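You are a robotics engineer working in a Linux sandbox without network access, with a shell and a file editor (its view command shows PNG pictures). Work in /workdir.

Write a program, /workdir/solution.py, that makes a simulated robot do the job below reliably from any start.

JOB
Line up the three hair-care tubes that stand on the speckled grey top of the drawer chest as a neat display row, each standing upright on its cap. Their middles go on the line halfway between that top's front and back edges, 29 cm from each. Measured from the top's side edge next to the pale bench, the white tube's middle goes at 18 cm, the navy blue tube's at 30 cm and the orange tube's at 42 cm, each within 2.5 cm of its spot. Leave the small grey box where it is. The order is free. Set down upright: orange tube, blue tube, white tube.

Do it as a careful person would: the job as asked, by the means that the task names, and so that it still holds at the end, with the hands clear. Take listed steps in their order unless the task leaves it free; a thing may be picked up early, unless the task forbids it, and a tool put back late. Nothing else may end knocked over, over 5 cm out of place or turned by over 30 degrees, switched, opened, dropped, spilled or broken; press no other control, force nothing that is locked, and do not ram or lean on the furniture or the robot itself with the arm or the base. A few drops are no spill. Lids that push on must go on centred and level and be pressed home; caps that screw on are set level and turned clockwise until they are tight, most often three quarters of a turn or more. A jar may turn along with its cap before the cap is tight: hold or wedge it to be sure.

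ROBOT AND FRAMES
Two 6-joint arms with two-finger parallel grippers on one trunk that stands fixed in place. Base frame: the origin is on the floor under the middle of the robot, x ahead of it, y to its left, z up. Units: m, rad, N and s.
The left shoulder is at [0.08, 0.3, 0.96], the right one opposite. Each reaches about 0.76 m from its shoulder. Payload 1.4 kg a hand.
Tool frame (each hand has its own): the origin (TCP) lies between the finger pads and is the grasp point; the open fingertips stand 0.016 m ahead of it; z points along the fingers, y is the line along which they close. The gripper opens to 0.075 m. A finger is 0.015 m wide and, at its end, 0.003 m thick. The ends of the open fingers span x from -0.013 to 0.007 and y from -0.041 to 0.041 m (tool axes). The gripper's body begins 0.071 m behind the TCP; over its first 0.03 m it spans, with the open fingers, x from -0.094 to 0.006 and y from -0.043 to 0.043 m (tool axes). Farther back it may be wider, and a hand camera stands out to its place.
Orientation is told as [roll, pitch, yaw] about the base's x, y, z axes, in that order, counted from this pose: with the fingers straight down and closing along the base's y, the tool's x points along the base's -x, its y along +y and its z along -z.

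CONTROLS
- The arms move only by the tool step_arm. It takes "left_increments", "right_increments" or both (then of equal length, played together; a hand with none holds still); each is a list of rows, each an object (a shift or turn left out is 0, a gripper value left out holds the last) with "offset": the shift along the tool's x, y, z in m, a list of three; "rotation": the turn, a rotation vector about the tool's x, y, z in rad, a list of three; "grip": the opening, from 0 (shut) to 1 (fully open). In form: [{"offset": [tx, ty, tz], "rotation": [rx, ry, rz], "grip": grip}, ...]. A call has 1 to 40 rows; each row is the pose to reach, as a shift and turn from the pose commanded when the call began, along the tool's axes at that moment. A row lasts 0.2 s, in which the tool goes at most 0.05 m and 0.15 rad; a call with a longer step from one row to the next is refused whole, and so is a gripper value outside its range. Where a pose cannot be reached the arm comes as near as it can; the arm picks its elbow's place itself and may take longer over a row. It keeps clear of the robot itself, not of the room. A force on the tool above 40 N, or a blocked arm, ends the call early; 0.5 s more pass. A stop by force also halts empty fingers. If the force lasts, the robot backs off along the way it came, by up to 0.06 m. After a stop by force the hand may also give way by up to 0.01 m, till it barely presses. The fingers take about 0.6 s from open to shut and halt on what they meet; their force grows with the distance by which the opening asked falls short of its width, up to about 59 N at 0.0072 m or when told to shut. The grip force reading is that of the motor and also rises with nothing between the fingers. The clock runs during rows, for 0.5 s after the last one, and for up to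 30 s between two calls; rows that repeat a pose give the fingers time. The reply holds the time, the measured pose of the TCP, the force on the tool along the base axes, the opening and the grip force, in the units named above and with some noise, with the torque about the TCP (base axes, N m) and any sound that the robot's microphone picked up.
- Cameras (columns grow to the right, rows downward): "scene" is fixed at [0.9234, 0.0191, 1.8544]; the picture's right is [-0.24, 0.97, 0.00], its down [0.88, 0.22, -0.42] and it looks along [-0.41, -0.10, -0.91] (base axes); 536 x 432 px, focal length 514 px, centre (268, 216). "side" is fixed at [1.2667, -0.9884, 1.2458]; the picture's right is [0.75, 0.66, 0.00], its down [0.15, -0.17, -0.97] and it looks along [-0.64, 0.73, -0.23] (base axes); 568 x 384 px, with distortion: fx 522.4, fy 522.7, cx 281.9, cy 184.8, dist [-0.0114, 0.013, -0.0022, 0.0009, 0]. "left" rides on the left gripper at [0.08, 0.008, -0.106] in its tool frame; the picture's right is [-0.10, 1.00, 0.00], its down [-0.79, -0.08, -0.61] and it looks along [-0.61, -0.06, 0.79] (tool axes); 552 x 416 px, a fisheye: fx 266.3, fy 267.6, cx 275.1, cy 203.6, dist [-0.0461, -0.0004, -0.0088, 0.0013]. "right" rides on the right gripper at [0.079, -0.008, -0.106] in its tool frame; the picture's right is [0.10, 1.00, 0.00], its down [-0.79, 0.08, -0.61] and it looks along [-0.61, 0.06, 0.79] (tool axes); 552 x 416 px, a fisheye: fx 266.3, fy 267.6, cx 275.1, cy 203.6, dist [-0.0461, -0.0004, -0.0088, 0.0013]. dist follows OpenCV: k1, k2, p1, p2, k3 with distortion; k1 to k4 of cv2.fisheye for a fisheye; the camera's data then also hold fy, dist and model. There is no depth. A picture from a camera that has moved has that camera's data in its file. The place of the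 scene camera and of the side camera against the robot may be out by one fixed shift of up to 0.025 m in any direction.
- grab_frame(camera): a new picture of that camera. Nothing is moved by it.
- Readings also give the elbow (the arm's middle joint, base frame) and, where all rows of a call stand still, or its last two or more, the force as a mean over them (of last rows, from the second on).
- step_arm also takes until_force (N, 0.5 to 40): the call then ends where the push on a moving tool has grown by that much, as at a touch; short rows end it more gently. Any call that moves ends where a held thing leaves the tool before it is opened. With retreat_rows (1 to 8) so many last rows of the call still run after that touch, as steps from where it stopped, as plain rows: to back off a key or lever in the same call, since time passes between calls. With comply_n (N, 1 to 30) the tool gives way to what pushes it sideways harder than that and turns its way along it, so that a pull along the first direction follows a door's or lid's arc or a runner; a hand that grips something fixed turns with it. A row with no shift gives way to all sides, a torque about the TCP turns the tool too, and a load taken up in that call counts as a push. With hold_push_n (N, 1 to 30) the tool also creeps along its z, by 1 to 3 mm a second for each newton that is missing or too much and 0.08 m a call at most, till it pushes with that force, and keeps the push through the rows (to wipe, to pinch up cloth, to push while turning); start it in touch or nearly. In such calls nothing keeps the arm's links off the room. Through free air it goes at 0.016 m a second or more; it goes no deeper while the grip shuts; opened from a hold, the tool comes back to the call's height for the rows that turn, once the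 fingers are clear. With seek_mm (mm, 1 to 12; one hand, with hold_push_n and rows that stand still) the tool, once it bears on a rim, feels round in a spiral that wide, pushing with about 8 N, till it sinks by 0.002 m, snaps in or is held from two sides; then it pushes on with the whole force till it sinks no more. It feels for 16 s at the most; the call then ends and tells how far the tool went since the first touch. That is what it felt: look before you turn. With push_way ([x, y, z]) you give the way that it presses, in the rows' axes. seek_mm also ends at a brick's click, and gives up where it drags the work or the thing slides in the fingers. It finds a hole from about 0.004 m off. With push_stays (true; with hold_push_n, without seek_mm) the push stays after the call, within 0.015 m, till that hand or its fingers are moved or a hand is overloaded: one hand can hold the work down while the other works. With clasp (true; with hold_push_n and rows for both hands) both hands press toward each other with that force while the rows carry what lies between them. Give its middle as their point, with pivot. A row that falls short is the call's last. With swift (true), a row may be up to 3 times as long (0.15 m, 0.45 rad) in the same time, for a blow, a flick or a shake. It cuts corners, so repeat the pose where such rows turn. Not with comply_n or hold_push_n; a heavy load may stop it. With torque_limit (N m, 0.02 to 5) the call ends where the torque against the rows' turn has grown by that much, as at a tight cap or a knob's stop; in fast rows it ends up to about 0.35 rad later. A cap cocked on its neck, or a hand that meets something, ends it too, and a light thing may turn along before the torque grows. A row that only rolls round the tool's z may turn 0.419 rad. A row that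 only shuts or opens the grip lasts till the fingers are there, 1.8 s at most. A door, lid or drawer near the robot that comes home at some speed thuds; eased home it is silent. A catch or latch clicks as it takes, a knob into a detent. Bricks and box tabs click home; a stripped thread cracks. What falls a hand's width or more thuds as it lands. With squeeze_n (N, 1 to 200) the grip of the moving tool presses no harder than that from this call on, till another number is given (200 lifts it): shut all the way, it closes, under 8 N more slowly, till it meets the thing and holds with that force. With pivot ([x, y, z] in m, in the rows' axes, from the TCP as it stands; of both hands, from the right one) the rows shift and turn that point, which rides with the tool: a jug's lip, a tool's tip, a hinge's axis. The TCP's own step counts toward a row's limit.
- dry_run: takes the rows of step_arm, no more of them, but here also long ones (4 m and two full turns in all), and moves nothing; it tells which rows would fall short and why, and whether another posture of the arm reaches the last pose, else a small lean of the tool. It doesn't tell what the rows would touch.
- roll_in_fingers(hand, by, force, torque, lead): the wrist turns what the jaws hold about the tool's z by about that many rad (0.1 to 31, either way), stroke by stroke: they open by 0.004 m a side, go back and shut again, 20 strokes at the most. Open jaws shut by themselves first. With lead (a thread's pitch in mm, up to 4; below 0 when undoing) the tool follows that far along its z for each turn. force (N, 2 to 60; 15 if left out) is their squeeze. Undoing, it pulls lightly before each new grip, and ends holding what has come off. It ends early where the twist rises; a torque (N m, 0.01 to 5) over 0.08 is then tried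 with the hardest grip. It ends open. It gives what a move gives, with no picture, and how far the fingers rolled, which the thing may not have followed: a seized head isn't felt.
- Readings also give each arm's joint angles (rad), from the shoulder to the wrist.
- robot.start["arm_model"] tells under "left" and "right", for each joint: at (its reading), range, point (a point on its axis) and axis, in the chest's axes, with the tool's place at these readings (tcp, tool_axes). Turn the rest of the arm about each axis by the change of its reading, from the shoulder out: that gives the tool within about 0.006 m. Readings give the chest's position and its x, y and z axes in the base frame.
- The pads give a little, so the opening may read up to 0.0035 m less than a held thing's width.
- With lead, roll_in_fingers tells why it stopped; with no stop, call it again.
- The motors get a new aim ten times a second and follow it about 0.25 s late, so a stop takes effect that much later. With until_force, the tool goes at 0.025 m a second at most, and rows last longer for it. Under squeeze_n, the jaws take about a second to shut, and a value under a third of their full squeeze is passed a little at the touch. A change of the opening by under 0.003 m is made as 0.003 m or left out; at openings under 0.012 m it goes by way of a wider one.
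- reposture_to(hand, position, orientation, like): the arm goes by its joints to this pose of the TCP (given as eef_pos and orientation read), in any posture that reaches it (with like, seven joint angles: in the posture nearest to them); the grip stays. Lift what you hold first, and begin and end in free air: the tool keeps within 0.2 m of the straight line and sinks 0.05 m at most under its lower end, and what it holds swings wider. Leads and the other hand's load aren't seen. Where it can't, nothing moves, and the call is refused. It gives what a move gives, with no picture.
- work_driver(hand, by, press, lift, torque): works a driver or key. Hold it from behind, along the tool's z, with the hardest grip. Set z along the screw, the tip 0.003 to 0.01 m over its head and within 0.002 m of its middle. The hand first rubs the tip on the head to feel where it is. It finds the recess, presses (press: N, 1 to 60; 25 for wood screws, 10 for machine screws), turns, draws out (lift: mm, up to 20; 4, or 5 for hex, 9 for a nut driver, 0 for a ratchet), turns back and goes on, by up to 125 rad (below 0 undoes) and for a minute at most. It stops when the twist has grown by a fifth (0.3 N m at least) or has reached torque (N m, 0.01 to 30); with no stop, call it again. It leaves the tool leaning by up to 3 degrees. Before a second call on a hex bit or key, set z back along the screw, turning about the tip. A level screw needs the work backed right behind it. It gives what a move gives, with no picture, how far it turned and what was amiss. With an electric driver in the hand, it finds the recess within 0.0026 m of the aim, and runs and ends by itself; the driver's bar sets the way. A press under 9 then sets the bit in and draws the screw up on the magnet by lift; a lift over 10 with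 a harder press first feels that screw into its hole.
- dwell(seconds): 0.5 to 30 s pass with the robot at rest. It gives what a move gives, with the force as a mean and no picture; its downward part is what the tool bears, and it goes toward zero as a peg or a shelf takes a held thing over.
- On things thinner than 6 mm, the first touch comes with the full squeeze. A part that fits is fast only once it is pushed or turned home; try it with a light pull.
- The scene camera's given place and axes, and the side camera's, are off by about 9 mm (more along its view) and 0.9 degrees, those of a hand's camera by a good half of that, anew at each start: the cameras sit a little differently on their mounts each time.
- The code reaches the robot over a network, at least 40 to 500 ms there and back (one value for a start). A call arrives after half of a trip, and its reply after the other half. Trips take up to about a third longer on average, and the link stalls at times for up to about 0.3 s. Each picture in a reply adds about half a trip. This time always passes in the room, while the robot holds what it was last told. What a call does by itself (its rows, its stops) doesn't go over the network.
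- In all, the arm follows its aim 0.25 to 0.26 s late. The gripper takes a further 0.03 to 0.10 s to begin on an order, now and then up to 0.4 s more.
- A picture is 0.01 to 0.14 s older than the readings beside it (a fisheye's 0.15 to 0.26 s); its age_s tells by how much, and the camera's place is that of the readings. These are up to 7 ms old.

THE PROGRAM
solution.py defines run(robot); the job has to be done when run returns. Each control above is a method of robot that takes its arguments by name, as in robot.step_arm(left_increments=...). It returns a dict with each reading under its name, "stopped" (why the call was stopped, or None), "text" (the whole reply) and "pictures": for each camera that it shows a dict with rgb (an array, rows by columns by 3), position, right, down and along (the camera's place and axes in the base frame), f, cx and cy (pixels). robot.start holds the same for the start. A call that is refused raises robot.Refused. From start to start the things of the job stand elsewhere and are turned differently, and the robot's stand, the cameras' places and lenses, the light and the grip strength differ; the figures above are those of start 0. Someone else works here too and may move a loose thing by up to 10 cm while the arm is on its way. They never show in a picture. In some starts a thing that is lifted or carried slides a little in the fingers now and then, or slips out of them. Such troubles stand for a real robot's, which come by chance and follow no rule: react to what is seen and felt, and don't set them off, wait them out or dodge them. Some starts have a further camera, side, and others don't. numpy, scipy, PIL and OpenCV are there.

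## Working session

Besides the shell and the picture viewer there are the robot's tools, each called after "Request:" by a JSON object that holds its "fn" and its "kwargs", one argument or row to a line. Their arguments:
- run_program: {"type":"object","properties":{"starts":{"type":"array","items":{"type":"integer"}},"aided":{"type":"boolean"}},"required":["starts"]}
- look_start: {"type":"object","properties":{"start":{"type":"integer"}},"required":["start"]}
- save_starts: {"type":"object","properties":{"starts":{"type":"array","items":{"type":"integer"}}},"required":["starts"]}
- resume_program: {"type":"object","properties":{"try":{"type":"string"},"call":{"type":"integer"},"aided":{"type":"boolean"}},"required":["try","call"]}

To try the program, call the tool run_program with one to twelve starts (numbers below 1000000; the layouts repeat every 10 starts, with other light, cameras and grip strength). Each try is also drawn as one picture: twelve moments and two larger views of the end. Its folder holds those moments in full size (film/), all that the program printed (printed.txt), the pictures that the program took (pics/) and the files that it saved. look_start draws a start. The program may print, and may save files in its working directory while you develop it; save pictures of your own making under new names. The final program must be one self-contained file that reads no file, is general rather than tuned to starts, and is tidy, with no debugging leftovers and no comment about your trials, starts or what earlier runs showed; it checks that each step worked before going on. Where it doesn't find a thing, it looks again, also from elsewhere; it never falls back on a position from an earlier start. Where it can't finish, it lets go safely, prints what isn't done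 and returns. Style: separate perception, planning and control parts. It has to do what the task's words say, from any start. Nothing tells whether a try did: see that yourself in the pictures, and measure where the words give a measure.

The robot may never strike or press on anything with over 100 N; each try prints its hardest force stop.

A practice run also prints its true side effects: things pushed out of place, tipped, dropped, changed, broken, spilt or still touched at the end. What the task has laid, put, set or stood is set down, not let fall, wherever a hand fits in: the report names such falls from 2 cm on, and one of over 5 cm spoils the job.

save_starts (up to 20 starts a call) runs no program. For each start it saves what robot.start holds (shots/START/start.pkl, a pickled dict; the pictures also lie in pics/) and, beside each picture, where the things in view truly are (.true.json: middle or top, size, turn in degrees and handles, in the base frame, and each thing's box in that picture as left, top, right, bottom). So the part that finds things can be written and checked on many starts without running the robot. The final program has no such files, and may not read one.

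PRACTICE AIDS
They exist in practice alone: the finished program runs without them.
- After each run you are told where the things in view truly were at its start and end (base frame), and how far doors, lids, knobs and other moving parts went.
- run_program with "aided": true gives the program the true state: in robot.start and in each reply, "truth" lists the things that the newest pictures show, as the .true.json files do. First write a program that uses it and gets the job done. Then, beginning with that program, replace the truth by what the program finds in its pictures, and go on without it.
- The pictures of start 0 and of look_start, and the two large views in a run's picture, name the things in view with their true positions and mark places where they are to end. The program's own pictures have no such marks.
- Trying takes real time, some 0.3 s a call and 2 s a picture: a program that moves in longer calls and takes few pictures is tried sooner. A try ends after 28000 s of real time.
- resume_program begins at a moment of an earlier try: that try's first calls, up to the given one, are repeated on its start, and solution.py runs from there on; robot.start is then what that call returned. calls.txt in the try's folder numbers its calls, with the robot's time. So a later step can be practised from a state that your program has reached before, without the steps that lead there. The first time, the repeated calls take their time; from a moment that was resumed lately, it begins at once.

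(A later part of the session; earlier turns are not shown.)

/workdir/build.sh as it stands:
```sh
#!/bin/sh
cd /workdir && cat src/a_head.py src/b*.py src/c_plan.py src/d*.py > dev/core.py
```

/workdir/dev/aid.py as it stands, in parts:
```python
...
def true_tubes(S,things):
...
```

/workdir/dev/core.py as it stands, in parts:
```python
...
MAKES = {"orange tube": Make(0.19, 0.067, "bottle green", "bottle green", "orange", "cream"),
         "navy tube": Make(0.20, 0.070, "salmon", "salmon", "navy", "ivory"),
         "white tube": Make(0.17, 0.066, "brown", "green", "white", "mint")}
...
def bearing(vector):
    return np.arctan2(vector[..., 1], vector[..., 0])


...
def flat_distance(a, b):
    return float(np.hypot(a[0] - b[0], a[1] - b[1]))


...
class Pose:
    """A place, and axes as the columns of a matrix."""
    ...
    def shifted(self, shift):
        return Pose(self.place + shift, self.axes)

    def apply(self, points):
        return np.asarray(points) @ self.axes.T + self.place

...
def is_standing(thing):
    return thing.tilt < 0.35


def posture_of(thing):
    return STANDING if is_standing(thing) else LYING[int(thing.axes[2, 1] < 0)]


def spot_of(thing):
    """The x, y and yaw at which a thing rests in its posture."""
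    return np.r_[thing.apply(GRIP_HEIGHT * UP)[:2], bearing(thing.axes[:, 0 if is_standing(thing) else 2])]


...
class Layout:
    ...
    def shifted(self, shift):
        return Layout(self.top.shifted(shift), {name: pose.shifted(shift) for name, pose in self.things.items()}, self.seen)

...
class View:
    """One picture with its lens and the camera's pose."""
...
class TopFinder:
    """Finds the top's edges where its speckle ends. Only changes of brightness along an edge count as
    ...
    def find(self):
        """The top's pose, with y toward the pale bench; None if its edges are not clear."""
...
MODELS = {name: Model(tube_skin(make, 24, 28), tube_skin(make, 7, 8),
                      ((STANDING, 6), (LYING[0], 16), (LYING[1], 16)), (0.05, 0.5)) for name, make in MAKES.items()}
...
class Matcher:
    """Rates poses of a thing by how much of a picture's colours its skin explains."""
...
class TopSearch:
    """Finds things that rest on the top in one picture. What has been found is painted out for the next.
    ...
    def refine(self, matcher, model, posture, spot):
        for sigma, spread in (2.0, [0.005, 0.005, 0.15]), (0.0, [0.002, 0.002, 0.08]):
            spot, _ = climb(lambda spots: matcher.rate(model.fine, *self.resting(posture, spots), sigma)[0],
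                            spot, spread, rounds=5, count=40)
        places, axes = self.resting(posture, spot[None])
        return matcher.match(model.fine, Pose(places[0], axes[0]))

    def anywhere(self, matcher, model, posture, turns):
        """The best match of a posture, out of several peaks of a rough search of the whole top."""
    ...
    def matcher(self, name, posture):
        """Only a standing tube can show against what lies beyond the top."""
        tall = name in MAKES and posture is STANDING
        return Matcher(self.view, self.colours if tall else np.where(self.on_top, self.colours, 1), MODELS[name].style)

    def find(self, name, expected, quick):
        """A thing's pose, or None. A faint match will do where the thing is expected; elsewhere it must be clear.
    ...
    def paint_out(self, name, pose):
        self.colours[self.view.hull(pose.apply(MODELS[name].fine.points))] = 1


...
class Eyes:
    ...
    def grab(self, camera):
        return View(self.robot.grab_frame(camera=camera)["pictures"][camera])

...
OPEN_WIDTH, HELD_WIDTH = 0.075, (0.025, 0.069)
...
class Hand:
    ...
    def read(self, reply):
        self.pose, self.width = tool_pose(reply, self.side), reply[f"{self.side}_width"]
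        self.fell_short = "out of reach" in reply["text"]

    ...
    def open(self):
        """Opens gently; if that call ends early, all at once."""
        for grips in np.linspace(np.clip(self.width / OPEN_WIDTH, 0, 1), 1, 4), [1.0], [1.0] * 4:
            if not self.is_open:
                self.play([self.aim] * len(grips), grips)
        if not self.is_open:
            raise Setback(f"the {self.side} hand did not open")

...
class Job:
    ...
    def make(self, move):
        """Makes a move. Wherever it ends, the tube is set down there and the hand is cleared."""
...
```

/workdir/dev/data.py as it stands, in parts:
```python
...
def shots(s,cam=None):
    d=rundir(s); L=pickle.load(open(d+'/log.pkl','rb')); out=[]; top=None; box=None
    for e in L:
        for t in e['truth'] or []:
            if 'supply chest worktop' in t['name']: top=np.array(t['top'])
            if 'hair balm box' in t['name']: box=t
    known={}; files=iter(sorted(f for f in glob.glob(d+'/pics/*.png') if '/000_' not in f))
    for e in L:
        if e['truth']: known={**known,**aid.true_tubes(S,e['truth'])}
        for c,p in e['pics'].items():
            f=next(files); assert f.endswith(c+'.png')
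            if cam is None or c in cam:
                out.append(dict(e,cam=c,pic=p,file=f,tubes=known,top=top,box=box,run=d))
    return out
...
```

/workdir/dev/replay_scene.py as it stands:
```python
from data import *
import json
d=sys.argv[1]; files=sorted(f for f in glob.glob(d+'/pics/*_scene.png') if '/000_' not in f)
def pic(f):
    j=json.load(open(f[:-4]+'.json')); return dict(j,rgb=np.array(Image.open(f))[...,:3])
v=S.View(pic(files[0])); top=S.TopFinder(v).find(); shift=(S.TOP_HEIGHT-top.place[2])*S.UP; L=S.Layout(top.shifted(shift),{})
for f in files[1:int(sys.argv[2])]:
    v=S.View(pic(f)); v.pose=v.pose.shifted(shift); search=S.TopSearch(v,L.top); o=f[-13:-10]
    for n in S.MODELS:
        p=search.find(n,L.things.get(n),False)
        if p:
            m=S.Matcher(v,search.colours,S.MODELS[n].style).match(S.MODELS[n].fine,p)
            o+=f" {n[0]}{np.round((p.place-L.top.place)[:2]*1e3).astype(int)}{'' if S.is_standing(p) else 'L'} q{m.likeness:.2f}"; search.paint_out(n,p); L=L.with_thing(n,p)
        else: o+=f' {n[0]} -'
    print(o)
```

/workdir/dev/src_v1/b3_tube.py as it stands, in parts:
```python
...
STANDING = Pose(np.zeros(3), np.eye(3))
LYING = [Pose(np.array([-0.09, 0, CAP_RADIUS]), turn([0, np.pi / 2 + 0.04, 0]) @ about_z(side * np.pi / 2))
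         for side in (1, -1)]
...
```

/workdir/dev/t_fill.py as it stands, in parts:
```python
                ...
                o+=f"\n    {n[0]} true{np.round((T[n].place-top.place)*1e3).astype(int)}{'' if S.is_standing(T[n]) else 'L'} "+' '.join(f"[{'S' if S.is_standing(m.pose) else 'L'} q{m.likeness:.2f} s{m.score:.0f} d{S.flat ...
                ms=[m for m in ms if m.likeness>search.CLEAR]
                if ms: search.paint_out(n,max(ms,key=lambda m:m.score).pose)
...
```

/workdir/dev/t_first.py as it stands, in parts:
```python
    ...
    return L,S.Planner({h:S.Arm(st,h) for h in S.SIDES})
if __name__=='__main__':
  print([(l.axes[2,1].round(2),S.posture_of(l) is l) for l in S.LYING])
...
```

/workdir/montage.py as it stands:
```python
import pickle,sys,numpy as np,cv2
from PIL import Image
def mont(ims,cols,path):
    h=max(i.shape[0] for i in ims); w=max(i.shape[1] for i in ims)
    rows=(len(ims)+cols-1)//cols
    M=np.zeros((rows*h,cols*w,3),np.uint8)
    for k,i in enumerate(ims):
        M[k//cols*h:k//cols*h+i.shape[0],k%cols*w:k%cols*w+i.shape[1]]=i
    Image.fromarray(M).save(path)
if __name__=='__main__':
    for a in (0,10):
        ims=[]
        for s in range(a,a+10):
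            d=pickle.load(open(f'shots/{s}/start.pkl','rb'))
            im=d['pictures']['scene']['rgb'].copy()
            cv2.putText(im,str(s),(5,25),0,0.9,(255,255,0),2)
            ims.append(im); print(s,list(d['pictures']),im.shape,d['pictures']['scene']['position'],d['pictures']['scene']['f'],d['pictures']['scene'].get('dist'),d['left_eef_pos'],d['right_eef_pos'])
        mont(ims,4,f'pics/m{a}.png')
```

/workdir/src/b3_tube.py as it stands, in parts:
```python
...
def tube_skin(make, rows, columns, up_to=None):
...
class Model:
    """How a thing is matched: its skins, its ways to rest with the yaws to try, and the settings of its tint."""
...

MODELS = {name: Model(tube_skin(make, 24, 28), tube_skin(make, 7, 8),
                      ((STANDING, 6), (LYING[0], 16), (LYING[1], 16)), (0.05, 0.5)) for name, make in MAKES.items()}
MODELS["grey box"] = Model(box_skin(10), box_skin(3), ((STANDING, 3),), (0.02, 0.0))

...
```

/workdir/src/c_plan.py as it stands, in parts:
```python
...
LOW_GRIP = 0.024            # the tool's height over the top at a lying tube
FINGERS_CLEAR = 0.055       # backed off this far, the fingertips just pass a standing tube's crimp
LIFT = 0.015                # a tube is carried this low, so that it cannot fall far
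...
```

View /tmp/v.png

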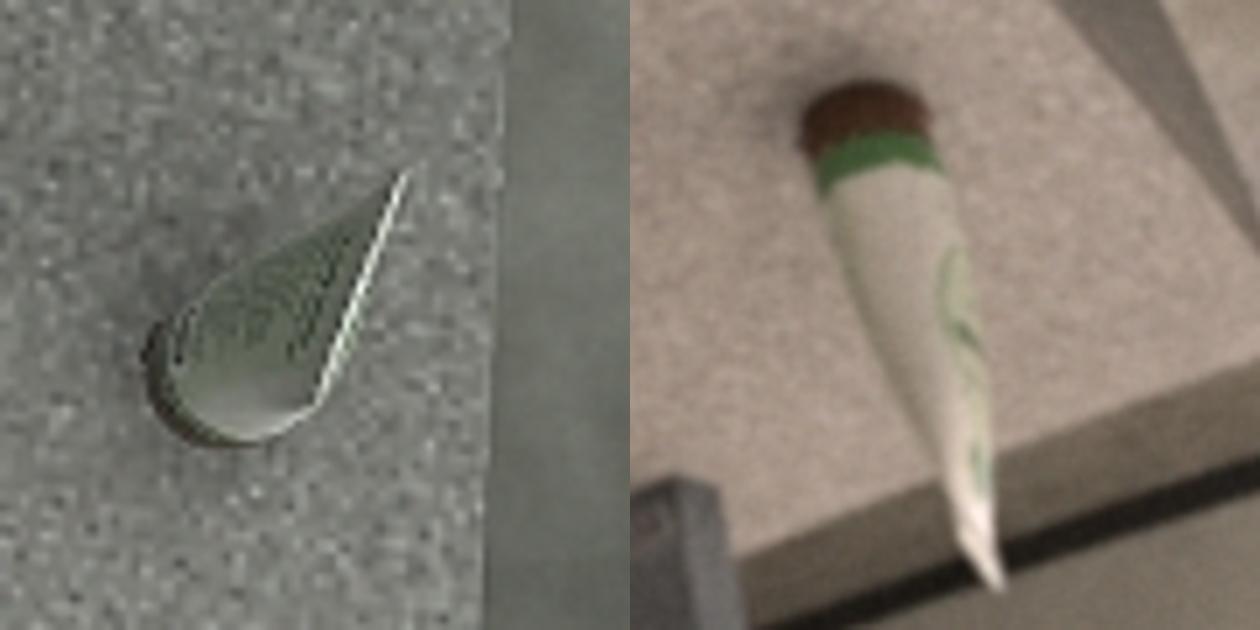

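```bash
cd /workdir/dev; cat > mk_scenes.py <<'EOF'
from data import *
import json
from multiprocessing import Pool
def pic(f):
    j=json.load(open(f[:-4]+'.json')); return dict(j,rgb=np.array(Image.open(f))[...,:3])
def one(d):
    try:
        L=pickle.load(open(d+'/log.pkl','rb')); files=sorted(f for f in glob.glob(d+'/pics/*.png') if '/000_' not in f)
        grabs=[e for e in L if e['call']=='grab_frame']
        if len(grabs)!=len(files): return []
        fn={g['n']:f for g,f in zip(grabs,files)}; T={}; top=None; box=None; out=[]
        for e in L:
            for t in e['truth'] or []:
                if 'supply chest worktop' in t['name']: top=np.array(t['top'])
                if 'hair balm box' in t['name']: box=t
        tp=S.TopFinder(S.View(pic([f for f in files if 'scene' in f][0]))).find(); last=None
        for e in L:
            T.update(aid.true_tubes(S,e['truth'] or []))
            if e['call']=='grab_frame' and e['kw']['camera']=='scene' and ('look' in e['tags'] or 'step' in e['tags']):
                key=tuple(np.round(np.r_[tuple(p.place for p in T.values())],2))
                rec=dict(file=fn[e['n']],tubes={n:(p.place,p.axes) for n,p in T.items()},true_top=top,top=(tp.place,tp.axes),box=box)
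                if key==last: out[-1]=rec
                else: out.append(rec)
                last=key
        return out
    except Exception as ex: print(d,ex); return []
if __name__=='__main__':
    R=sum(Pool(2).map(one,sorted(os.path.dirname(f) for f in glob.glob('/workdir/runs/*/log.pkl')),1),[])
    pickle.dump(R,open('/tmp/scenes.pkl','wb')); print(len(R),len({r['file'].split('/pics')[0] for r in R}))
EOF
time python mk_scenes.py
```

```text
/workdir/runs/004_start1 tuple indices must be integers or slices, not str
/workdir/runs/005_start7 tuple indices must be integers or slices, not str
/workdir/runs/003_start0 tuple indices must be integers or slices, not str
/workdir/runs/010_start20 list index out of range
/workdir/runs/010_start21 list index out of range
/workdir/runs/010_start22 list index out of range
/workdir/runs/010_start24 list index out of range
/workdir/runs/010_start25 list index out of range
/workdir/runs/010_start27 list index out of range
/workdir/runs/010_start28 list index out of range
/workdir/runs/010_start29 list index out of range
/workdir/runs/023_start33 list index out of range
287 60
real	0m59.646s
user	1m52.292s
sys	0m4.148s
```

```bash
cd /workdir/dev; cat > t_like.py <<'EOF'
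from data import *
import json
from multiprocessing import Pool
def pic(f):
    j=json.load(open(f[:-4]+'.json')); return dict(j,rgb=np.array(Image.open(f))[...,:3])
def setup(r):
    v=S.View(pic(r['file'])); top=S.Pose(*r['top']); search=S.TopSearch(v,top)
    off=top.place-r['true_top']; T={n:S.Pose(p+off,a) for n,(p,a) in r['tubes'].items() if abs(p[2]-.88)<.04}
    return v,top,search,T
def one(r):
    v,top,search,T=setup(r); out={}
    for n in S.MAKES:
        if n in T:
            posture=S.posture_of(T[n]); m=max((search.refine(search.matcher(n,posture),S.MODELS[n],posture,S.spot_of(T[n])+[0,0,a]) for a in ((0,np.pi) if posture is S.STANDING else (0,))),key=lambda m:m.score)
            out[n]=(m.likeness,m.score,S.flat_distance(m.pose.apply([0,0,.09]),T[n].apply([0,0,.09])),posture is S.STANDING); search.paint_out(n,m.pose)
    return out
if __name__=='__main__':
    R=pickle.load(open('/tmp/scenes.pkl','rb')); O=Pool(2).map(one,R,4); pickle.dump(O,open('/tmp/like.pkl','wb'))
    for n in S.MAKES:
        a=np.array([o[n] for o in O if n in o and o[n][3]]); print(n,len(a),'q',np.percentile(a[:,0],[0,2,5,10,25,50,90]),'err',np.percentile(a[:,2]*1e3,[50,90,99,100]))
    for r,o in sorted(zip(R,O),key=lambda x:x[1].get('white tube',(1,))[0])[:24]:
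        p,a=r['tubes']['white tube']; print(r['file'][14:],np.round(o['white tube'][:3],3),((p-r['true_top'])*1e3).round(),round(np.degrees(S.bearing(a[:,0]))))
EOF
time python t_like.py
```

```text
orange tube 254 q [0.806 0.826 0.829 0.833 0.851 0.862 0.897] err [2.586 5.374 7.943 8.28 ]
navy tube 244 q [0.582 0.76  0.782 0.803 0.83  0.863 0.902] err [2.99  4.139 6.434 7.422]
white tube 283 q [0.481 0.519 0.591 0.745 0.833 0.872 0.905] err [1.925 5.099 7.22  7.388]
028_start28/pics/124_scene.png [0.481 1.213 0.003] [-30. 217.   0.] 163
028_start28/pics/127_scene.png [0.484 1.237 0.003] [-30. 217.   0.] 163
028_start28/pics/200_scene.png [0.489 1.257 0.004] [-30. 217.   0.] 163
028_start28/pics/243_scene.png [0.495 1.308 0.004] [-30. 217.   0.] 163
028_start28/pics/165_scene.png [0.505 1.402 0.003] [-30. 217.   0.] 163
025_start28/pics/310_scene.png [0.512 1.3   0.004] [ -1. 118.   0.] 159
028_start26/pics/190_scene.png [0.523 1.179 0.003] [ -5. 115.   0.] 178
025_start28/pics/351_scene.png [0.542 1.534 0.004] [ -1. 118.   0.] 159
012_start25/pics/121_scene.png [0.546 1.336 0.002] [  1. 123.   0.] 151
012_start28/pics/128_scene.png [0.547 1.597 0.004] [ -1. 122.   0.] 157
028_start25/pics/299_scene.png [0.566 1.729 0.001] [  3. 128.   0.] -166
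027_start35/pics/138_scene.png [0.566 1.436 0.002] [  7. 121.   0.] 147
013_start35/pics/115_scene.png [0.567 1.447 0.003] [  0. 118.   0.] 147
028_start25/pics/256_scene.png [0.577 1.833 0.001] [  3. 128.   0.] -166
028_start25/pics/220_scene.png [0.589 1.963 0.001] [  3. 128.   0.] -166
013_start32/pics/128_scene.png [0.611 3.523 0.004] [ -1. 114.   0.] 174
028_start26/pics/150_scene.png [0.621 2.097 0.002] [-69. 121.   0.] -173
027_start32/pics/136_scene.png [0.632 3.777 0.003] [  2. 113.   0.] 170
013_start32/pics/083_scene.png [0.64  4.063 0.004] [ -1. 114.   0.] 174
013_start32/pics/166_scene.png [0.647 4.115 0.004] [ -1. 114.   0.] 174
012_start29/pics/115_scene.png [0.659 2.819 0.003] [  5. 119.   0.] 142
027_start32/pics/096_scene.png [0.662 4.331 0.004] [  2. 113.   0.] 170
027_start32/pics/175_scene.png [0.662 4.284 0.003] [  2. 113.   0.] 170
025_start29/pics/230_scene.png [0.675 3.048 0.002] [  9. 118.   0.] 138
real	1m7.286s
user	2m10.578s
sys	0m1.976s
```

```bash
cd /workdir/dev; cat > t_shade.py <<'EOF'
from t_like import *
R=pickle.load(open('/tmp/scenes.pkl','rb')); O=pickle.load(open('/tmp/like.pkl','rb'))
order=[k for k in np.argsort([o.get('white tube',(9,))[0] for o in O]) if 'white tube' in O[k] and O[k]['white tube'][3]]
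pick=order[:30:2]+order[30::16]
def variant(gain,style):
    m=S.MODELS['white tube']; f=lambda s:S.replace(s,colours=s.colours*gain)
    return S.replace(m,fine=f(m.fine),rough=f(m.rough),style=style)
V=[(1,(.05,.5)),(.75,(.05,.5)),(.62,(.05,.5)),(.55,(.05,.5)),(1,(.05,.25)),(.62,(.03,.5)),(1,(.03,.3))]
def one(k):
    v,top,search,T=setup(R[k]); n='white tube'
    for o in S.MAKES:
        if o!=n and o in T: search.paint_out(o,T[o])
    out=[]
    for g,st in V:
        model=variant(g,st); M=S.Matcher(v,search.colours,st)
        m=max((search.refine(M,model,S.STANDING,S.spot_of(T[n])+[0,0,a]) for a in (0,np.pi)),key=lambda m:m.score); out.append([m.likeness,m.score])
    search.paint_out(n,T[n])
    for i,(g,st) in enumerate(V):
        m=search.anywhere(S.Matcher(v,search.colours,st),variant(g,st),S.STANDING,6); out[i]+=[m.likeness,m.score]
    return out
if __name__=='__main__':
    A=np.array(Pool(2).map(one,pick,1)); print(V)
    for k,a in zip(pick,A): print(R[k]['file'][14:-10],' | '.join(f"{x[0]:.2f} {x[1]:4.1f}/{x[2]:.2f} {x[3]:3.1f}" for x in a))
EOF
time python t_shade.py
```

```text
[(1, (0.05, 0.5)), (0.75, (0.05, 0.5)), (0.62, (0.05, 0.5)), (0.55, (0.05, 0.5)), (1, (0.05, 0.25)), (0.62, (0.03, 0.5)), (1, (0.03, 0.3))]
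028_start28/pics/124 0.48  1.2/0.22 0.1 | 0.77  5.0/0.57 2.2 | 0.82  6.2/0.69 5.6 | 0.83  6.2/0.75 7.1 | 0.68  2.9/0.33 0.4 | 0.86  8.9/0.68 6.0 | 0.78  5.8/0.44 1.3
028_start28/pics/200 0.49  1.3/0.24 0.2 | 0.77  5.0/0.56 2.3 | 0.83  6.2/0.70 5.5 | 0.83  6.2/0.76 7.0 | 0.68  2.9/0.34 0.5 | 0.86  9.0/0.68 5.9 | 0.78  6.0/0.46 1.4
028_start28/pics/165 0.50  1.4/0.28 0.3 | 0.79  5.4/0.57 2.4 | 0.84  6.5/0.70 5.5 | 0.83  6.4/0.76 7.0 | 0.72  3.3/0.34 0.5 | 0.87  9.4/0.69 6.0 | 0.80  6.4/0.47 1.5
028_start26/pics/190 0.52  1.2/0.22 0.1 | 0.77  3.9/0.58 1.9 | 0.82  4.7/0.68 4.1 | 0.80  4.5/0.73 5.2 | 0.65  2.0/0.35 0.4 | 0.86  7.0/0.66 4.2 | 0.80  4.9/0.46 1.2
012_start25/pics/121 0.55  1.3/0.20 0.1 | 0.74  3.4/0.49 1.6 | 0.75  3.6/0.66 4.1 | 0.74  3.4/0.71 5.2 | 0.64  1.9/0.34 0.3 | 0.81  5.6/0.62 3.9 | 0.78  4.5/0.45 1.0
028_start25/pics/299 0.57  1.7/0.21 0.1 | 0.83  5.7/0.49 1.7 | 0.88  6.7/0.66 4.1 | 0.88  6.7/0.72 5.2 | 0.77  3.7/0.34 0.4 | 0.90  9.3/0.63 3.9 | 0.82  6.5/0.45 1.0
013_start35/pics/115 0.57  1.4/0.25 0.2 | 0.70  2.8/0.52 1.9 | 0.70  2.8/0.69 4.6 | 0.66  2.4/0.74 5.6 | 0.64  1.9/0.37 0.5 | 0.77  4.7/0.66 4.7 | 0.77  4.3/0.50 1.4
028_start25/pics/220 0.59  2.0/0.24 0.1 | 0.84  5.9/0.49 1.6 | 0.88  6.8/0.67 4.2 | 0.88  6.7/0.72 5.3 | 0.78  4.0/0.35 0.4 | 0.91  9.6/0.64 4.2 | 0.84  6.9/0.46 1.1
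028_start26/pics/150 0.62  2.1/0.23 0.1 | 0.82  5.0/0.58 1.9 | 0.83  5.3/0.68 4.2 | 0.81  4.9/0.73 5.3 | 0.74  3.1/0.34 0.4 | 0.87  7.7/0.69 4.5 | 0.83  6.1/0.45 1.1
013_start32/pics/083 0.64  4.1/0.34 0.5 | 0.86  9.8/0.46 1.9 | 0.88 10.6/0.61 4.3 | 0.87 10.3/0.65 5.2 | 0.80  6.9/0.38 0.6 | 0.88 12.8/0.57 4.1 | 0.81  9.2/0.44 1.2
012_start29/pics/115 0.66  2.8/0.54 1.1 | 0.74  4.0/0.54 2.3 | 0.70  3.1/0.71 5.6 | 0.69  3.2/0.75 6.7 | 0.83  4.8/0.42 0.7 | 0.77  5.9/0.71 6.3 | 0.86  7.6/0.55 1.5
027_start32/pics/175 0.66  4.3/0.30 0.3 | 0.87  9.7/0.44 1.7 | 0.89 10.4/0.60 4.1 | 0.88 10.1/0.64 5.1 | 0.82  6.9/0.33 0.4 | 0.89 12.6/0.55 3.7 | 0.83  9.2/0.35 0.6
018_start36/pics/161 0.69  2.7/0.50 0.9 | 0.74  3.5/0.52 2.1 | 0.75  3.2/0.70 5.1 | 0.74  3.3/0.74 6.3 | 0.85  4.4/0.34 0.5 | 0.77  5.2/0.66 5.4 | 0.88  7.1/0.42 1.1
018_start36/pics/197 0.70  2.9/0.51 0.9 | 0.75  3.5/0.54 2.2 | 0.71  2.8/0.69 5.2 | 0.70  2.8/0.74 6.4 | 0.86  4.5/0.34 0.4 | 0.78  5.2/0.68 5.6 | 0.89  7.2/0.47 1.2
028_start22/pics/040 0.76  6.4/0.33 0.5 | 0.55  2.4/0.58 2.4 | 0.37  0.7/0.67 4.7 | 0.32  0.4/0.72 5.9 | 0.75  5.2/0.36 0.5 | 0.50  2.0/0.65 4.8 | 0.76  7.0/0.47 1.5
025_start21/pics/447 0.75  4.3/0.45 0.7 | 0.78  5.0/0.56 2.5 | 0.68  3.2/0.70 5.1 | 0.66  2.8/0.71 6.7 | 0.89  6.1/0.36 0.5 | 0.78  6.2/0.69 5.9 | 0.90  9.1/0.45 1.4
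024_start20/pics/221 0.77  5.2/0.49 0.9 | 0.64  2.9/0.57 2.1 | 0.48  1.2/0.66 5.1 | 0.47  1.1/0.71 6.4 | 0.85  5.7/0.33 0.4 | 0.62  3.3/0.65 5.1 | 0.88  8.5/0.45 1.1
013_start33/pics/123 0.81  4.7/0.16 0.0 | 0.68  2.8/0.48 1.3 | 0.52  1.3/0.67 3.7 | 0.45  0.8/0.73 4.9 | 0.82  4.1/0.25 0.1 | 0.64  2.9/0.66 3.9 | 0.86  6.4/0.36 0.5
027_start38/pics/131 0.84  7.4/0.30 0.4 | 0.66  3.5/0.53 2.5 | 0.47  1.3/0.69 5.6 | 0.39  0.7/0.74 6.8 | 0.86  6.6/0.29 0.4 | 0.61  3.6/0.66 5.9 | 0.88  9.8/0.43 1.4
012_start24/pics/119 0.85  7.8/0.46 0.8 | 0.65  3.4/0.53 2.5 | 0.46  1.2/0.69 6.1 | 0.38  0.7/0.74 7.5 | 0.89  7.3/0.36 0.5 | 0.61  3.4/0.66 6.4 | 0.91 10.6/0.48 1.5
025_start29/pics/012 0.86 10.6/0.52 1.1 | 0.62  3.9/0.57 2.4 | 0.39  1.0/0.72 5.5 | 0.30  0.4/0.75 6.5 | 0.88  9.0/0.39 0.6 | 0.54  3.1/0.70 6.1 | 0.90 12.6/0.56 1.6
012_start28/pics/079 0.87 11.0/0.21 0.1 | 0.63  4.1/0.55 2.2 | 0.42  1.2/0.70 5.7 | 0.33  0.6/0.76 7.2 | 0.89  9.5/0.33 0.4 | 0.55  3.3/0.68 6.1 | 0.91 13.1/0.44 1.3
027_start35/pics/012 0.87  7.8/0.33 0.4 | 0.63  3.0/0.51 1.9 | 0.42  0.8/0.68 4.5 | 0.33  0.4/0.73 5.6 | 0.89  6.7/0.39 0.5 | 0.56  2.6/0.69 4.8 | 0.91  9.7/0.51 1.6
013_start35/pics/043 0.87  7.7/0.29 0.2 | 0.64  3.0/0.52 1.9 | 0.43  0.9/0.68 4.5 | 0.35  0.5/0.73 5.6 | 0.89  6.6/0.38 0.5 | 0.57  2.6/0.65 4.6 | 0.91  9.4/0.50 1.5
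025_start21/pics/288 0.88 12.0/0.43 0.6 | 0.65  4.8/0.53 2.3 | 0.43  1.4/0.66 5.6 | 0.34  0.7/0.72 7.0 | 0.89 10.2/0.34 0.4 | 0.56  3.8/0.62 4.7 | 0.90 13.8/0.44 1.2
025_start21/pics/164 0.88 12.0/0.32 0.4 | 0.65  4.7/0.53 2.3 | 0.42  1.3/0.66 5.6 | 0.33  0.6/0.71 6.9 | 0.90 10.3/0.34 0.4 | 0.56  3.6/0.61 4.8 | 0.91 14.0/0.46 1.2
025_start21/pics/076 0.89 12.1/0.42 0.6 | 0.66  4.9/0.53 2.3 | 0.44  1.4/0.66 5.5 | 0.35  0.7/0.71 6.8 | 0.90 10.4/0.34 0.4 | 0.57  3.9/0.65 4.8 | 0.92 14.1/0.44 1.3
028_start23/pics/012 0.89 14.6/0.28 0.3 | 0.71  7.4/0.48 2.0 | 0.52  2.9/0.66 5.1 | 0.48  2.1/0.71 6.4 | 0.90 12.7/0.36 0.6 | 0.62  5.9/0.61 4.9 | 0.91 16.5/0.40 1.2
013_start34/pics/044 0.90 15.9/0.23 0.2 | 0.66  6.4/0.52 2.3 | 0.43  1.7/0.58 3.2 | 0.38  1.1/0.61 4.7 | 0.91 13.7/0.29 0.4 | 0.57  4.8/0.57 3.7 | 0.92 18.0/0.39 1.1
028_start24/pics/049 0.91 15.0/0.44 0.7 | 0.69  6.7/0.59 2.7 | 0.49  2.3/0.70 5.5 | 0.40  1.3/0.72 6.7 | 0.92 13.0/0.38 0.6 | 0.60  5.1/0.68 6.1 | 0.93 17.2/0.53 1.7
025_start27/pics/044 0.91 12.2/0.37 0.7 | 0.79  7.8/0.54 2.5 | 0.62  3.7/0.70 5.5 | 0.55  2.5/0.75 6.8 | 0.92 10.9/0.29 0.3 | 0.71  7.1/0.67 5.9 | 0.94 14.9/0.40 1.0
real	2m16.156s
user	4m19.249s
sys	0m9.779s
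```

```bash
cd /workdir/dev; cat > t_style.py <<'EOF'
from t_like import *
R=pickle.load(open('/tmp/scenes.pkl','rb')); O=pickle.load(open('/tmp/like.pkl','rb'))
V=[(.05,.5),(.04,.35),(.03,.3),(.025,.22)]
def one(job):
    k,n=job; v,top,search,T=setup(R[k])
    for o in S.MAKES:
        if o!=n and o in T and list(S.MAKES).index(o)<list(S.MAKES).index(n): search.paint_out(o,T[o])
    out=[]; posture=S.posture_of(T[n]); base=S.MODELS[n]
    for st in V:
        S.MODELS[n]=model=S.replace(base,style=st)
        m=max((search.refine(search.matcher(n,posture),model,posture,S.spot_of(T[n])+[0,0,a]) for a in ((0,np.pi) if posture is S.STANDING else (0,))),key=lambda m:m.score)
        other=[search.anywhere(search.matcher(n,p),model,p,t) for p,t in model.postures if (p is S.STANDING)!=(posture is S.STANDING)][:1]
        out.append([m.likeness,S.flat_distance(m.pose.apply([0,0,.09]),T[n].apply([0,0,.09]))*1e3,m.score/max(x.score for x in other)])
    search.paint_out(n,T[n])
    for i,st in enumerate(V):
        S.MODELS[n]=model=S.replace(base,style=st)
        out[i].append(max(search.anywhere(search.matcher(n,p),model,p,t).likeness for p,t in model.postures[:2]))
    S.MODELS[n]=base
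    return out
if __name__=='__main__':
  for n in 'white tube','navy tube':
    order=[k for k in np.argsort([o.get(n,(9,))[0] for o in O]) if n in O[k]]
    st=[k for k in order if O[k][n][3]]; ly=[k for k in order if not O[k][n][3]]
    for label,pick in ('standing',st[:12:3]+st[12::24]),('lying',ly[::max(1,len(ly)//4)]):
        if not pick: continue
        A=np.array(Pool(2).map(one,[(k,n) for k in pick],1)); print(n,label,len(pick),flush=True)
        for i,s in enumerate(V): print('  ',s,'true q min/med',np.percentile(A[:,i,0],[0,50]),'err max',A[:,i,1].max().round(1),'score ratio to other posture min',A[:,i,2].min().round(2),'false q med/max',np.percentile(A[:,i,3],[50,100]))
EOF
time python t_style.py
```

```text
white tube standing 16
   (0.05, 0.5) true q min/med [0.481 0.855] err max 7.1 score ratio to other posture min 2.16 false q med/max [0.267 0.433]
   (0.04, 0.35) true q min/med [0.683 0.876] err max 7.0 score ratio to other posture min 2.73 false q med/max [0.356 0.475]
   (0.03, 0.3) true q min/med [0.774 0.886] err max 6.9 score ratio to other posture min 2.43 false q med/max [0.444 0.552]
   (0.025, 0.22) true q min/med [0.78  0.891] err max 6.9 score ratio to other posture min 2.2 false q med/max [0.527 0.575]
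white tube lying 4
   (0.05, 0.5) true q min/med [0.845 0.878] err max 3.1 score ratio to other posture min 3.69 false q med/max [0.176 0.179]
   (0.04, 0.35) true q min/med [0.85  0.887] err max 3.4 score ratio to other posture min 2.83 false q med/max [0.229 0.257]
   (0.03, 0.3) true q min/med [0.846 0.888] err max 3.6 score ratio to other posture min 2.24 false q med/max [0.363 0.381]
   (0.025, 0.22) true q min/med [0.845 0.89 ] err max 3.8 score ratio to other posture min 1.96 false q med/max [0.465 0.479]
navy tube standing 14
   (0.05, 0.5) true q min/med [0.583 0.835] err max 5.1 score ratio to other posture min 1.88 false q med/max [0.414 0.543]
   (0.04, 0.35) true q min/med [0.605 0.833] err max 5.1 score ratio to other posture min 1.43 false q med/max [0.389 0.572]
   (0.03, 0.3) true q min/med [0.654 0.831] err max 5.2 score ratio to other posture min 1.27 false q med/max [0.432 0.632]
   (0.025, 0.22) true q min/med [0.664 0.827] err max 5.3 score ratio to other posture min 1.19 false q med/max [0.447 0.659]
navy tube lying 5
   (0.05, 0.5) true q min/med [0.749 0.863] err max 4.0 score ratio to other posture min 3.37 false q med/max [0.443 0.539]
   (0.04, 0.35) true q min/med [0.769 0.876] err max 4.1 score ratio to other posture min 3.47 false q med/max [0.411 0.477]
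   (0.03, 0.3) true q min/med [0.763 0.875] err max 4.0 score ratio to other posture min 3.46 false q med/max [0.456 0.528]
   (0.025, 0.22) true q min/med [0.758 0.868] err max 4.2 score ratio to other posture min 3.47 false q med/max [0.467 0.551]
real	7m14.418s
user	13m42.398s
sys	0m31.467s
```

```bash
cd /workdir; python - <<'EOF'
def sub(p,old,new):
    s=open(p).read(); assert s.count(old)==1,(p,old,s.count(old)); open(p,'w').write(s.replace(old,new))
sub('src/b3_tube.py','''MODELS = {name: Model(tube_skin(make, 24, 28), tube_skin(make, 7, 8),
                      ((STANDING, 6), (LYING[0], 16), (LYING[1], 16)), (0.05, 0.5)) for name, make in MAKES.items()}
''','''# In shade, white is no brighter than the top: its faint hue has to count for more, and its brightness for less.
MODELS = {name: Model(tube_skin(make, 24, 28), tube_skin(make, 7, 8), ((STANDING, 6), (LYING[0], 16), (LYING[1], 16)),
                      (0.03, 0.3) if make.body == "white" else (0.05, 0.5)) for name, make in MAKES.items()}
''')
EOF
./build.sh; cd dev; python t_w.py; sed -i 's/search.CLEAR/0.66/' t_fill.py; python t_fill.py | grep -E "png|  w "; cat t_track.py; cat t_starts.py
```

```text
243_scene ['q0.79 s6.2 d3', 'q0.75 s5.2 d4', 'q0.79 s6.2 d3', 'q0.39 s1.2 d41', 'q0.36 s0.9 d356']
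245_left ['q0.82 s12.7 d26', 'q0.80 s11.7 d27', 'q0.82 s12.7 d26', 'q0.70 s6.5 d91', 'q0.66 s5.6 d90']
249_right ['q0.79 s10.8 d11', 'q0.75 s9.1 d12', 'q0.79 s10.8 d11', 'q0.70 s3.5 d117', 'q0.60 s2.3 d118']
009_start20/pics/127_left.png
    w true[-462 -343 -941] [S q0.47 s2 d1003] [L q0.34 s1 d788] [L q0.35 s0 d550]
009_start20/pics/131_right.png
    w true[-462 -343 -941] [S q0.39 s2 d495] [L q0.61 s3 d554] [L q0.49 s1 d555]
018_start37/pics/084_left.png
    w true[-110  -30    0] [S q0.92 s15 d10] [L q0.72 s6 d80] [L q0.68 s5 d76]
018_start39/pics/012_left.png
    w true[-110 -198    0] [S q0.94 s14 d32] [L q0.72 s5 d60] [L q0.64 s3 d59]
025_start24/pics/161_left.png
    w true[-110 -198    0] [S q0.94 s15 d38] [L q0.71 s4 d69] [L q0.62 s3 d70]
025_start24/pics/165_right.png
    w true[-110 -198    0] [S q0.82 s20 d12] [L q0.75 s11 d208] [L q0.67 s7 d74]
025_start24/pics/213_left.png
    w true[  4 132   0] [S q0.92 s17 d44] [L q0.70 s6 d46] [L q0.62 s4 d43]
025_start24/pics/217_right.png
    w true[  4 132   0] [S q0.78 s10 d36] [L q0.72 s4 d101] [L q0.63 s3 d102]
025_start26/pics/041_left.png
    w true[-205 -140    0] [S q0.88 s12 d15] [L q0.72 s5 d86] [L q0.62 s3 d86]
025_start26/pics/045_right.png
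    w true[-205 -140    0] [S q0.79 s20 d17] [L q0.74 s11 d225] [L q0.68 s8 d52]
from data import *
import time,os
cache='dev/tops2.pkl'
tops=pickle.load(open(cache,'rb')) if os.path.exists(cache) else {}
every=int(os.environ.get('EVERY',1))
R=[]; last={}
m0=S.Matcher.match
def match(self,skin,pose):
    m=m0(self,skin,pose); last[id(pose)]=m; return m
S.Matcher.match=match
for d in sorted(sum((glob.glob(a) for a in sys.argv[1:]),[])):
  E=shots(d,('scene',)); T=0; s=d.split('/')[-1]
  if s not in tops:
      t=S.TopFinder(S.View(picture(E[0]))).find(); tops[s]=(t.place,t.axes)
      pickle.dump({**(pickle.load(open(cache,'rb')) if os.path.exists(cache) else {}),**tops},open(cache,'wb'))
  top=S.Pose(*tops[s]); O=''
  for k,e in list(enumerate(E))[::every]:
    v=S.View(picture(e)); t=time.time(); b=e['box']
    true={n:top@p.shifted(-e['top']) for n,p in {**e['tubes'],'grey box':S.Pose(np.array(b['centre'])-[0,0,.064],S.about_z(np.radians(b['yaw'])))}.items()}
    held=[n for n in e['tubes'] if any(np.linalg.norm(hp(e['reading'],h).place-e['tubes'][n].apply([0,0,.09]))<.035 for h in S.SIDES)]
    search=S.TopSearch(v,top); o=''
    for n in held: search.paint_out(n,true[n])
    for n in S.MODELS:
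        if n in held: continue
        p=search.find(n,None if k==0 else true[n].shifted([.004,-.004,0]))
        if p is None: o+=f' {n[0]}:none'; continue
        m=last[id(p)]; err=S.flat_distance(p.place,true[n].place)*1e3
        search.paint_out(n,p)
        R.append((list(S.MODELS).index(n),err,m.likeness))
        if err>(7 if n!='grey box' else 12) or m.likeness<.6 or not S.is_standing(p): o+=f" {n[0]} e{err:.0f} q{m.likeness:.2f}{'' if S.is_standing(p) else ' LYING'};"
    T+=time.time()-t
    if o: O+=f" [{e['n']}{o}]"
  if O: print(s,O)
R=np.array(R)
for c in range(4): r=R[R[:,0]==c]; print(c,len(r),np.percentile(r[:,1],[50,90,100]),np.percentile(r[:,2],[0,10,50]))
from data import *
import json,time
last={}
m0=S.Matcher.match
def match(self,skin,pose):
    m=m0(self,skin,pose); last[id(pose)]=m; return m
S.Matcher.match=match
ev0=S.TopFinder.evidence
def ev(self,t):
    r=ev0(self,t); self.ev=r[0]; return r
S.TopFinder.evidence=ev
R=[]
for s in map(int,sys.argv[1:]):
    st=start(s); T={t['name']:t for t in json.load(open(f'/workdir/shots/{s}/pics/000_scene.true.json'))['things']}
    v=S.View(st['pictures']['scene']); F=S.TopFinder(v); top=F.find()
    if top is None: print(s,'NO TOP',F.ev); continue
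    tt=np.array(T['supply chest worktop']['top']); o=''; search=S.TopSearch(v,top); yaw=np.degrees(S.bearing(top.axes[:,0]))
    L=S.Layout(top,{}); errs=[]
    for n in S.MODELS:
        p=search.find(n); t=next((t for k,t in T.items() if (k.startswith(n.split()[0]) and k.endswith('tube')) or (n=='grey box' and 'balm box' in k)),None)
        if p is None: o+=f' {n}:none' + ('' if t else '(unseen)'); continue
        search.paint_out(n,p); q=last[id(p)].likeness
        if t is None:
            if n!='grey box': o+=f' {n}: found but not listed q{q:.2f}'
            continue
        if n=='grey box':
            e=np.linalg.norm((p.place-top.place-(t['centre']-tt))[:2])*1e3
            if e>15: o+=f' box e{e:.0f}'
            continue
        e=np.linalg.norm(((L.spot(n)-p.place)-(tt+[0,.3-S.SPOT_FROM_BENCH_EDGE[n],0]-t['centre']))[:2])*1e3; errs.append(e)
        if e>7 or q<.7 or not S.is_standing(p): o+=f" {n} e{e:.0f} q{q:.2f}{'' if S.is_standing(p) else ' LYING'}"
    m=min(F.ev[::2].sum(),F.ev[1::2].sum())
    R.append((max(errs),m,np.linalg.norm((top.place-tt)[:2])*1e3,abs(top.place[2]-tt[2])*1e3,abs(yaw)))
    if o or m<.85: print(s,o,'ev',F.ev.round(2),'top',((top.place-tt)*1e3).round(),f'{yaw:.1f}')
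print('err, evidence, xy, z, yaw'); print(np.percentile(R,[0,50,90,100],axis=0))
```

```bash
cd /workdir; python - <<'EOF'
s=open('dev/t_track.py').read()
s=s.replace("p=search.find(n,None if k==0 else true[n].shifted([.004,-.004,0]))","p=search.find(n,None if k==0 else true[n].shifted([.004,-.004,0]),k>0)")
s=s.replace("err=S.flat_distance(p.place,true[n].place)*1e3","err=S.flat_distance(p.apply([0,0,.09]),true[n].apply([0,0,.09]))*1e3")
s=s.replace("if err>(7 if n!='grey box' else 12) or m.likeness<.6 or not S.is_standing(p)","if err>12 or S.is_standing(p)!=S.is_standing(true[n])")
open('dev/t_track.py','w').write(s)
s=open('dev/t_starts.py').read().replace("p=search.find(n);","p=search.find(n,None,False);")
open('dev/t_starts.py','w').write(s)
EOF
(timeout 570 python dev/t_track.py 'runs/027_*' 'runs/013_*' > /tmp/track.txt 2>&1 &) ; timeout 570 python dev/t_starts.py $(seq 100 159) > /tmp/starts.txt 2>&1; cat /tmp/starts.txt; cut -c1-600 /tmp/track.txt
```

```text
013_start36  [74 w:none]
013_start37  [10 g e12 q0.98;]
027_start33  [124 w e12 q0.73 LYING;] [144 w e35 q0.67 LYING;] [146 w e62 q0.72;]
027_start36  [35 w:none] [87 w:none]
027_start37  [9 g e13 q0.97;] [10 g e13 q0.97;] [12 g e13 q0.98;] [15 g e13 q0.98;] [27 g e13 q0.98;] [29 g e13 q0.98;] [31 g e13 q0.98;] [33 g e13 q0.98;] [35 g e13 q0.98;] [37 g e13 q0.98;] [47 g e12 q0.98;] [49 g e13 q0.98;] [52 g e13 q0.98;] [66 g e13 q0.98;] [68 g e13 q0.98;] [70 g e13 q0.98;] [72 g e13 q0.98;] [83 g e13 q0.97;] [85 g e13 q0.98;] [88 g e13 q0.98;] [101 g e13 q0.98;] [103 g e13 q0.98;] [105 g e13 q0.97;] [107 g e13 q0.97;] [109 g e13 q0.97;] [119 g e13 q0.98;] [122 g e13 q0.98;] [125 g e13 q0.98;] [137 g e13 q0.98;] [139 g e13 q0.98;] [141 g e13 q0.98;] [143 g e13 q0.98;] 
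0 397 [2.227 4.16  5.767] [0.802 0.813 0.86 ]
1 419 [3.368 4.772 7.414] [0.773 0.805 0.863]
2 385 [ 2.06   4.287 62.333] [0.669 0.826 0.902]
3 461 [ 4.57  11.291 13.357] [0.923 0.942 0.979]
```

```bash
cd /workdir; export OMP_NUM_THREADS=1 OPENBLAS_NUM_THREADS=1; (python -u dev/t_starts.py $(seq 100 129) > /tmp/starts1.txt 2>&1 &) ; timeout 575 python -u dev/t_starts.py $(seq 130 159) > /tmp/starts2.txt 2>&1; sleep 3; cat /tmp/starts1.txt /tmp/starts2.txt
```

```text
102  orange tube e9 q0.86 ev [0.31 0.65 1.36 2.55] top [13. -1. 24.] -0.9
114  white tube e9 q0.93 ev [0.54 0.4  1.55 2.78] top [ 3.  5. -2.] -1.2
err, evidence, xy, z, yaw
[[ 1.851  1.3    4.041  0.171  0.037]
 [ 4.065  2.277 14.889  6.206  0.284]
 [ 5.708  3.001 24.981 16.032  0.755]
 [ 8.796  3.222 36.448 24.459  1.222]]
133  white tube e8 q0.92 ev [1.22 0.72 1.39 2.24] top [-21.   8.  15.] 1.3
156  orange tube e9 q0.85 ev [1.49 1.16 1.37 2.25] top [-10. -11.   6.] -1.3
158  white tube e8 q0.91 ev [0.   0.45 1.9  2.42] top [25. 19.  8.] -1.1
err, evidence, xy, z, yaw
[[ 1.787  1.261  2.887  0.507  0.006]
 [ 4.409  2.602 16.652  7.432  0.326]
 [ 6.402  3.162 32.305 17.488  1.063]
 [ 8.577  3.475 38.998 22.565  1.291]]
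```

```bash
cd /workdir; cat runs/022_start43/printed.txt; sed 's/L.things.get(n),False)/L.things.get(n),True)/' dev/replay_scene.py > dev/replay_quick.py; cd dev; timeout 550 python -u replay_quick.py ../runs/022_start43 60
```

```text
Setback: the white tube is not where it was.
Done: the orange tube stands 7 mm from its spot.
Done: the navy tube stands 1 mm from its spot.
Done: the white tube stands 12 mm from its spot.
010 o[-188    2] q0.87 n[-169  129] q0.83 w[-180 -141] q0.92 g[105  46] q0.97
013 o[-188    2] q0.86 n[-169  130] q0.83 w[-180 -141] q0.92 g[105  46] q0.97
015 o[-188    2] q0.86 n[-169  130] q0.83 w[-180 -141] q0.92 g[105  46] q0.97
030 o[-188   -2] q0.81 n[-169  130] q0.83 w[-180 -141] q0.92 g[105  46] q0.97
033 o[-135  -24] q0.75 n[-169  129] q0.83 w[-179 -141] q0.89 g[105  46] q0.97
035 o[-76 -78] q0.70 n[-169  130] q0.83 w[-180 -141] q0.86 g[105  45] q0.97
037 o - n[-169  129] q0.83 w - g[105  46] q0.97
052 o[  -7 -124] q0.89 n[-169  130] q0.83 w[-179 -140] q0.59 g[105  45] q0.97
055 o[  -7 -124] q0.89 n[-168  130] q0.83 w[-180 -141] q0.93 g[105  46] q0.97
056 o[  -7 -124] q0.89 n[-168  130] q0.83 w[-180 -141] q0.93 g[105  46] q0.97
058 o[  -7 -124] q0.89 n[-169  130] q0.83 w[-180 -141] q0.93 g[105  46] q0.97
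060 o[  -7 -124] q0.89 n[-169  129] q0.84 w[-180 -141] q0.92 g[105  46] q0.97
075 o[  -7 -124] q0.89 n[-173  127] q0.66 w[-180 -141] q0.93 g[105  45] q0.97
077 o[  -7 -124] q0.89 n - w[-180 -141] q0.93 g[105  46] q0.97
079 o[  -7 -124] q0.89 n - w[-180 -141] q0.93 g[105  46] q0.97
081 o[  -7 -124] q0.89 n - w[-180 -141] q0.93 g[105  46] q0.97
092 o[  -7 -124] q0.89 n[ 1 -1] q0.89 w[-178 -143] q0.75 g[105  45] q0.97
095 o[  -7 -124] q0.89 n[ 1 -1] q0.88 w[-180 -141] q0.92 g[105  45] q0.97
097 o[  -7 -124] q0.89 n[ 1 -1] q0.88 w[-180 -141] q0.92 g[105  46] q0.97
112 o[  -7 -124] q0.88 n[ 1 -1] q0.88 w - g[105  46] q0.97
114 o[  -7 -124] q0.88 n[ 1 -1] q0.88 w - g[105  46] q0.97
116 o[  -7 -124] q0.89 n[ 1 -1] q0.87 w - g[105  45] q0.97
118 o[  -7 -124] q0.89 n[ 1 -1] q0.86 w - g[105  45] q0.97
120 o[  -7 -124] q0.89 n[ 1 -1] q0.87 w - g[105  46] q0.97
122 o[  -7 -124] q0.89 n[ 1 -1] q0.86 w - g[105  46] q0.97
133 o[  -7 -124] q0.89 n[ 1 -1] q0.88 w[-11 124] q0.90 g[105  45] q0.97
135 o[  -7 -124] q0.89 n[ 1 -1] q0.89 w[-11 124] q0.90 g[105  46] q0.97
```

```bash
cd /workdir; python - <<'EOF'
def sub(p,old,new):
    s=open(p).read(); assert s.count(old)==1,(p,old,s.count(old)); open(p,'w').write(s.replace(old,new))
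sub('src/d_control.py','''        """Opens gently; if that call ends early, all at once."""
        for grips in np.linspace(np.clip(self.width / OPEN_WIDTH, 0, 1), 1, 4), [1.0], [1.0] * 4:
''','''        """Opens gently; if that call ends early, all at once."""
        ramp = np.linspace(np.clip(self.width / OPEN_WIDTH, 0, 1), 1, 4)
        for grips in ramp, [1.0], [1.0]:
''')
EOF
./build.sh; python -m pyflakes dev/core.py 2>&1 | head; awk 'length>120{print FILENAME":"FNR": "length": "$0}' src/*.py; python - <<'EOF'
import ast,re
src=open('/workdir/dev/core.py').read(); t=ast.parse(src); names=set()
for n in ast.walk(t):
    if isinstance(n,(ast.FunctionDef,ast.ClassDef)): names.add(n.name)
    elif isinstance(n,ast.Name) and isinstance(n.ctx,ast.Store): names.add(n.id)
    elif isinstance(n,ast.Attribute) and isinstance(n.ctx,ast.Store): names.add(n.attr)
    elif isinstance(n,ast.arg): names.add(n.arg)
print([n for n in sorted(names) if len(re.findall(r'\b'+n+r'\b',src))<2])
EOF
```

```text
python3.13: No module named pyflakes
src/a_head.py:193: 124:         return Layout(self.top.shifted(shift), {name: pose.shifted(shift) for name, pose in self.things.items()}, self.seen)
src/b2_top.py:38: 131:                 speckle = self.speckle(*(cv2.blur(part, (11, 3)) for part in (np.abs(np.diff(flip(light), append=0)), flip(dark))))
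src/b3_tube.py:172: 121:         others = (self.anywhere(self.matcher(name, posture), model, posture, turns) for posture, turns in model.postures)
src/b4_close.py:67: 133:         change, _ = climb(lambda changes: score(changes, 1.0, 1.5), change, np.minimum(doubt, [0.002] * 3 + [0.025, 0.025, 0.1]), 10)
src/c_plan.py:100: 121:         centres = np.concatenate([forearm, tool.place[..., None, :] + borne[:, :3] @ np.swapaxes(tool.axes, -1, -2)], -2)
src/c_plan.py:282: 121:         takes = self.best_grips(start) if heading is None else (stance(start + GRIP_HEIGHT * UP, [heading]), np.zeros(1))
src/c_plan.py:290: 128:             firsts, lasts = (costs[:, None] + self.leg_costs(grips[:, None], corners, held) for grips, costs in (takes, leaves))
src/c_plan.py:301: 123:         paths = np.stack([self.arm.raising(spots, outward, turning) for outward in (0, 0.06) for turning in (0.4, 0.7)], 1)
src/d_control.py:69: 121:         return np.r_[(self.want.place - self.pose.place) @ plane, turn_vector(self.want.axes @ self.pose.axes.T) @ plane]
src/d_control.py:348: 125:                 print(f"{'Done' if miss < TOLERANCE else 'Not done'}: the {name} stands {1000 * miss:.0f} mm from its spot.")
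['__matmul__', 'run']
```

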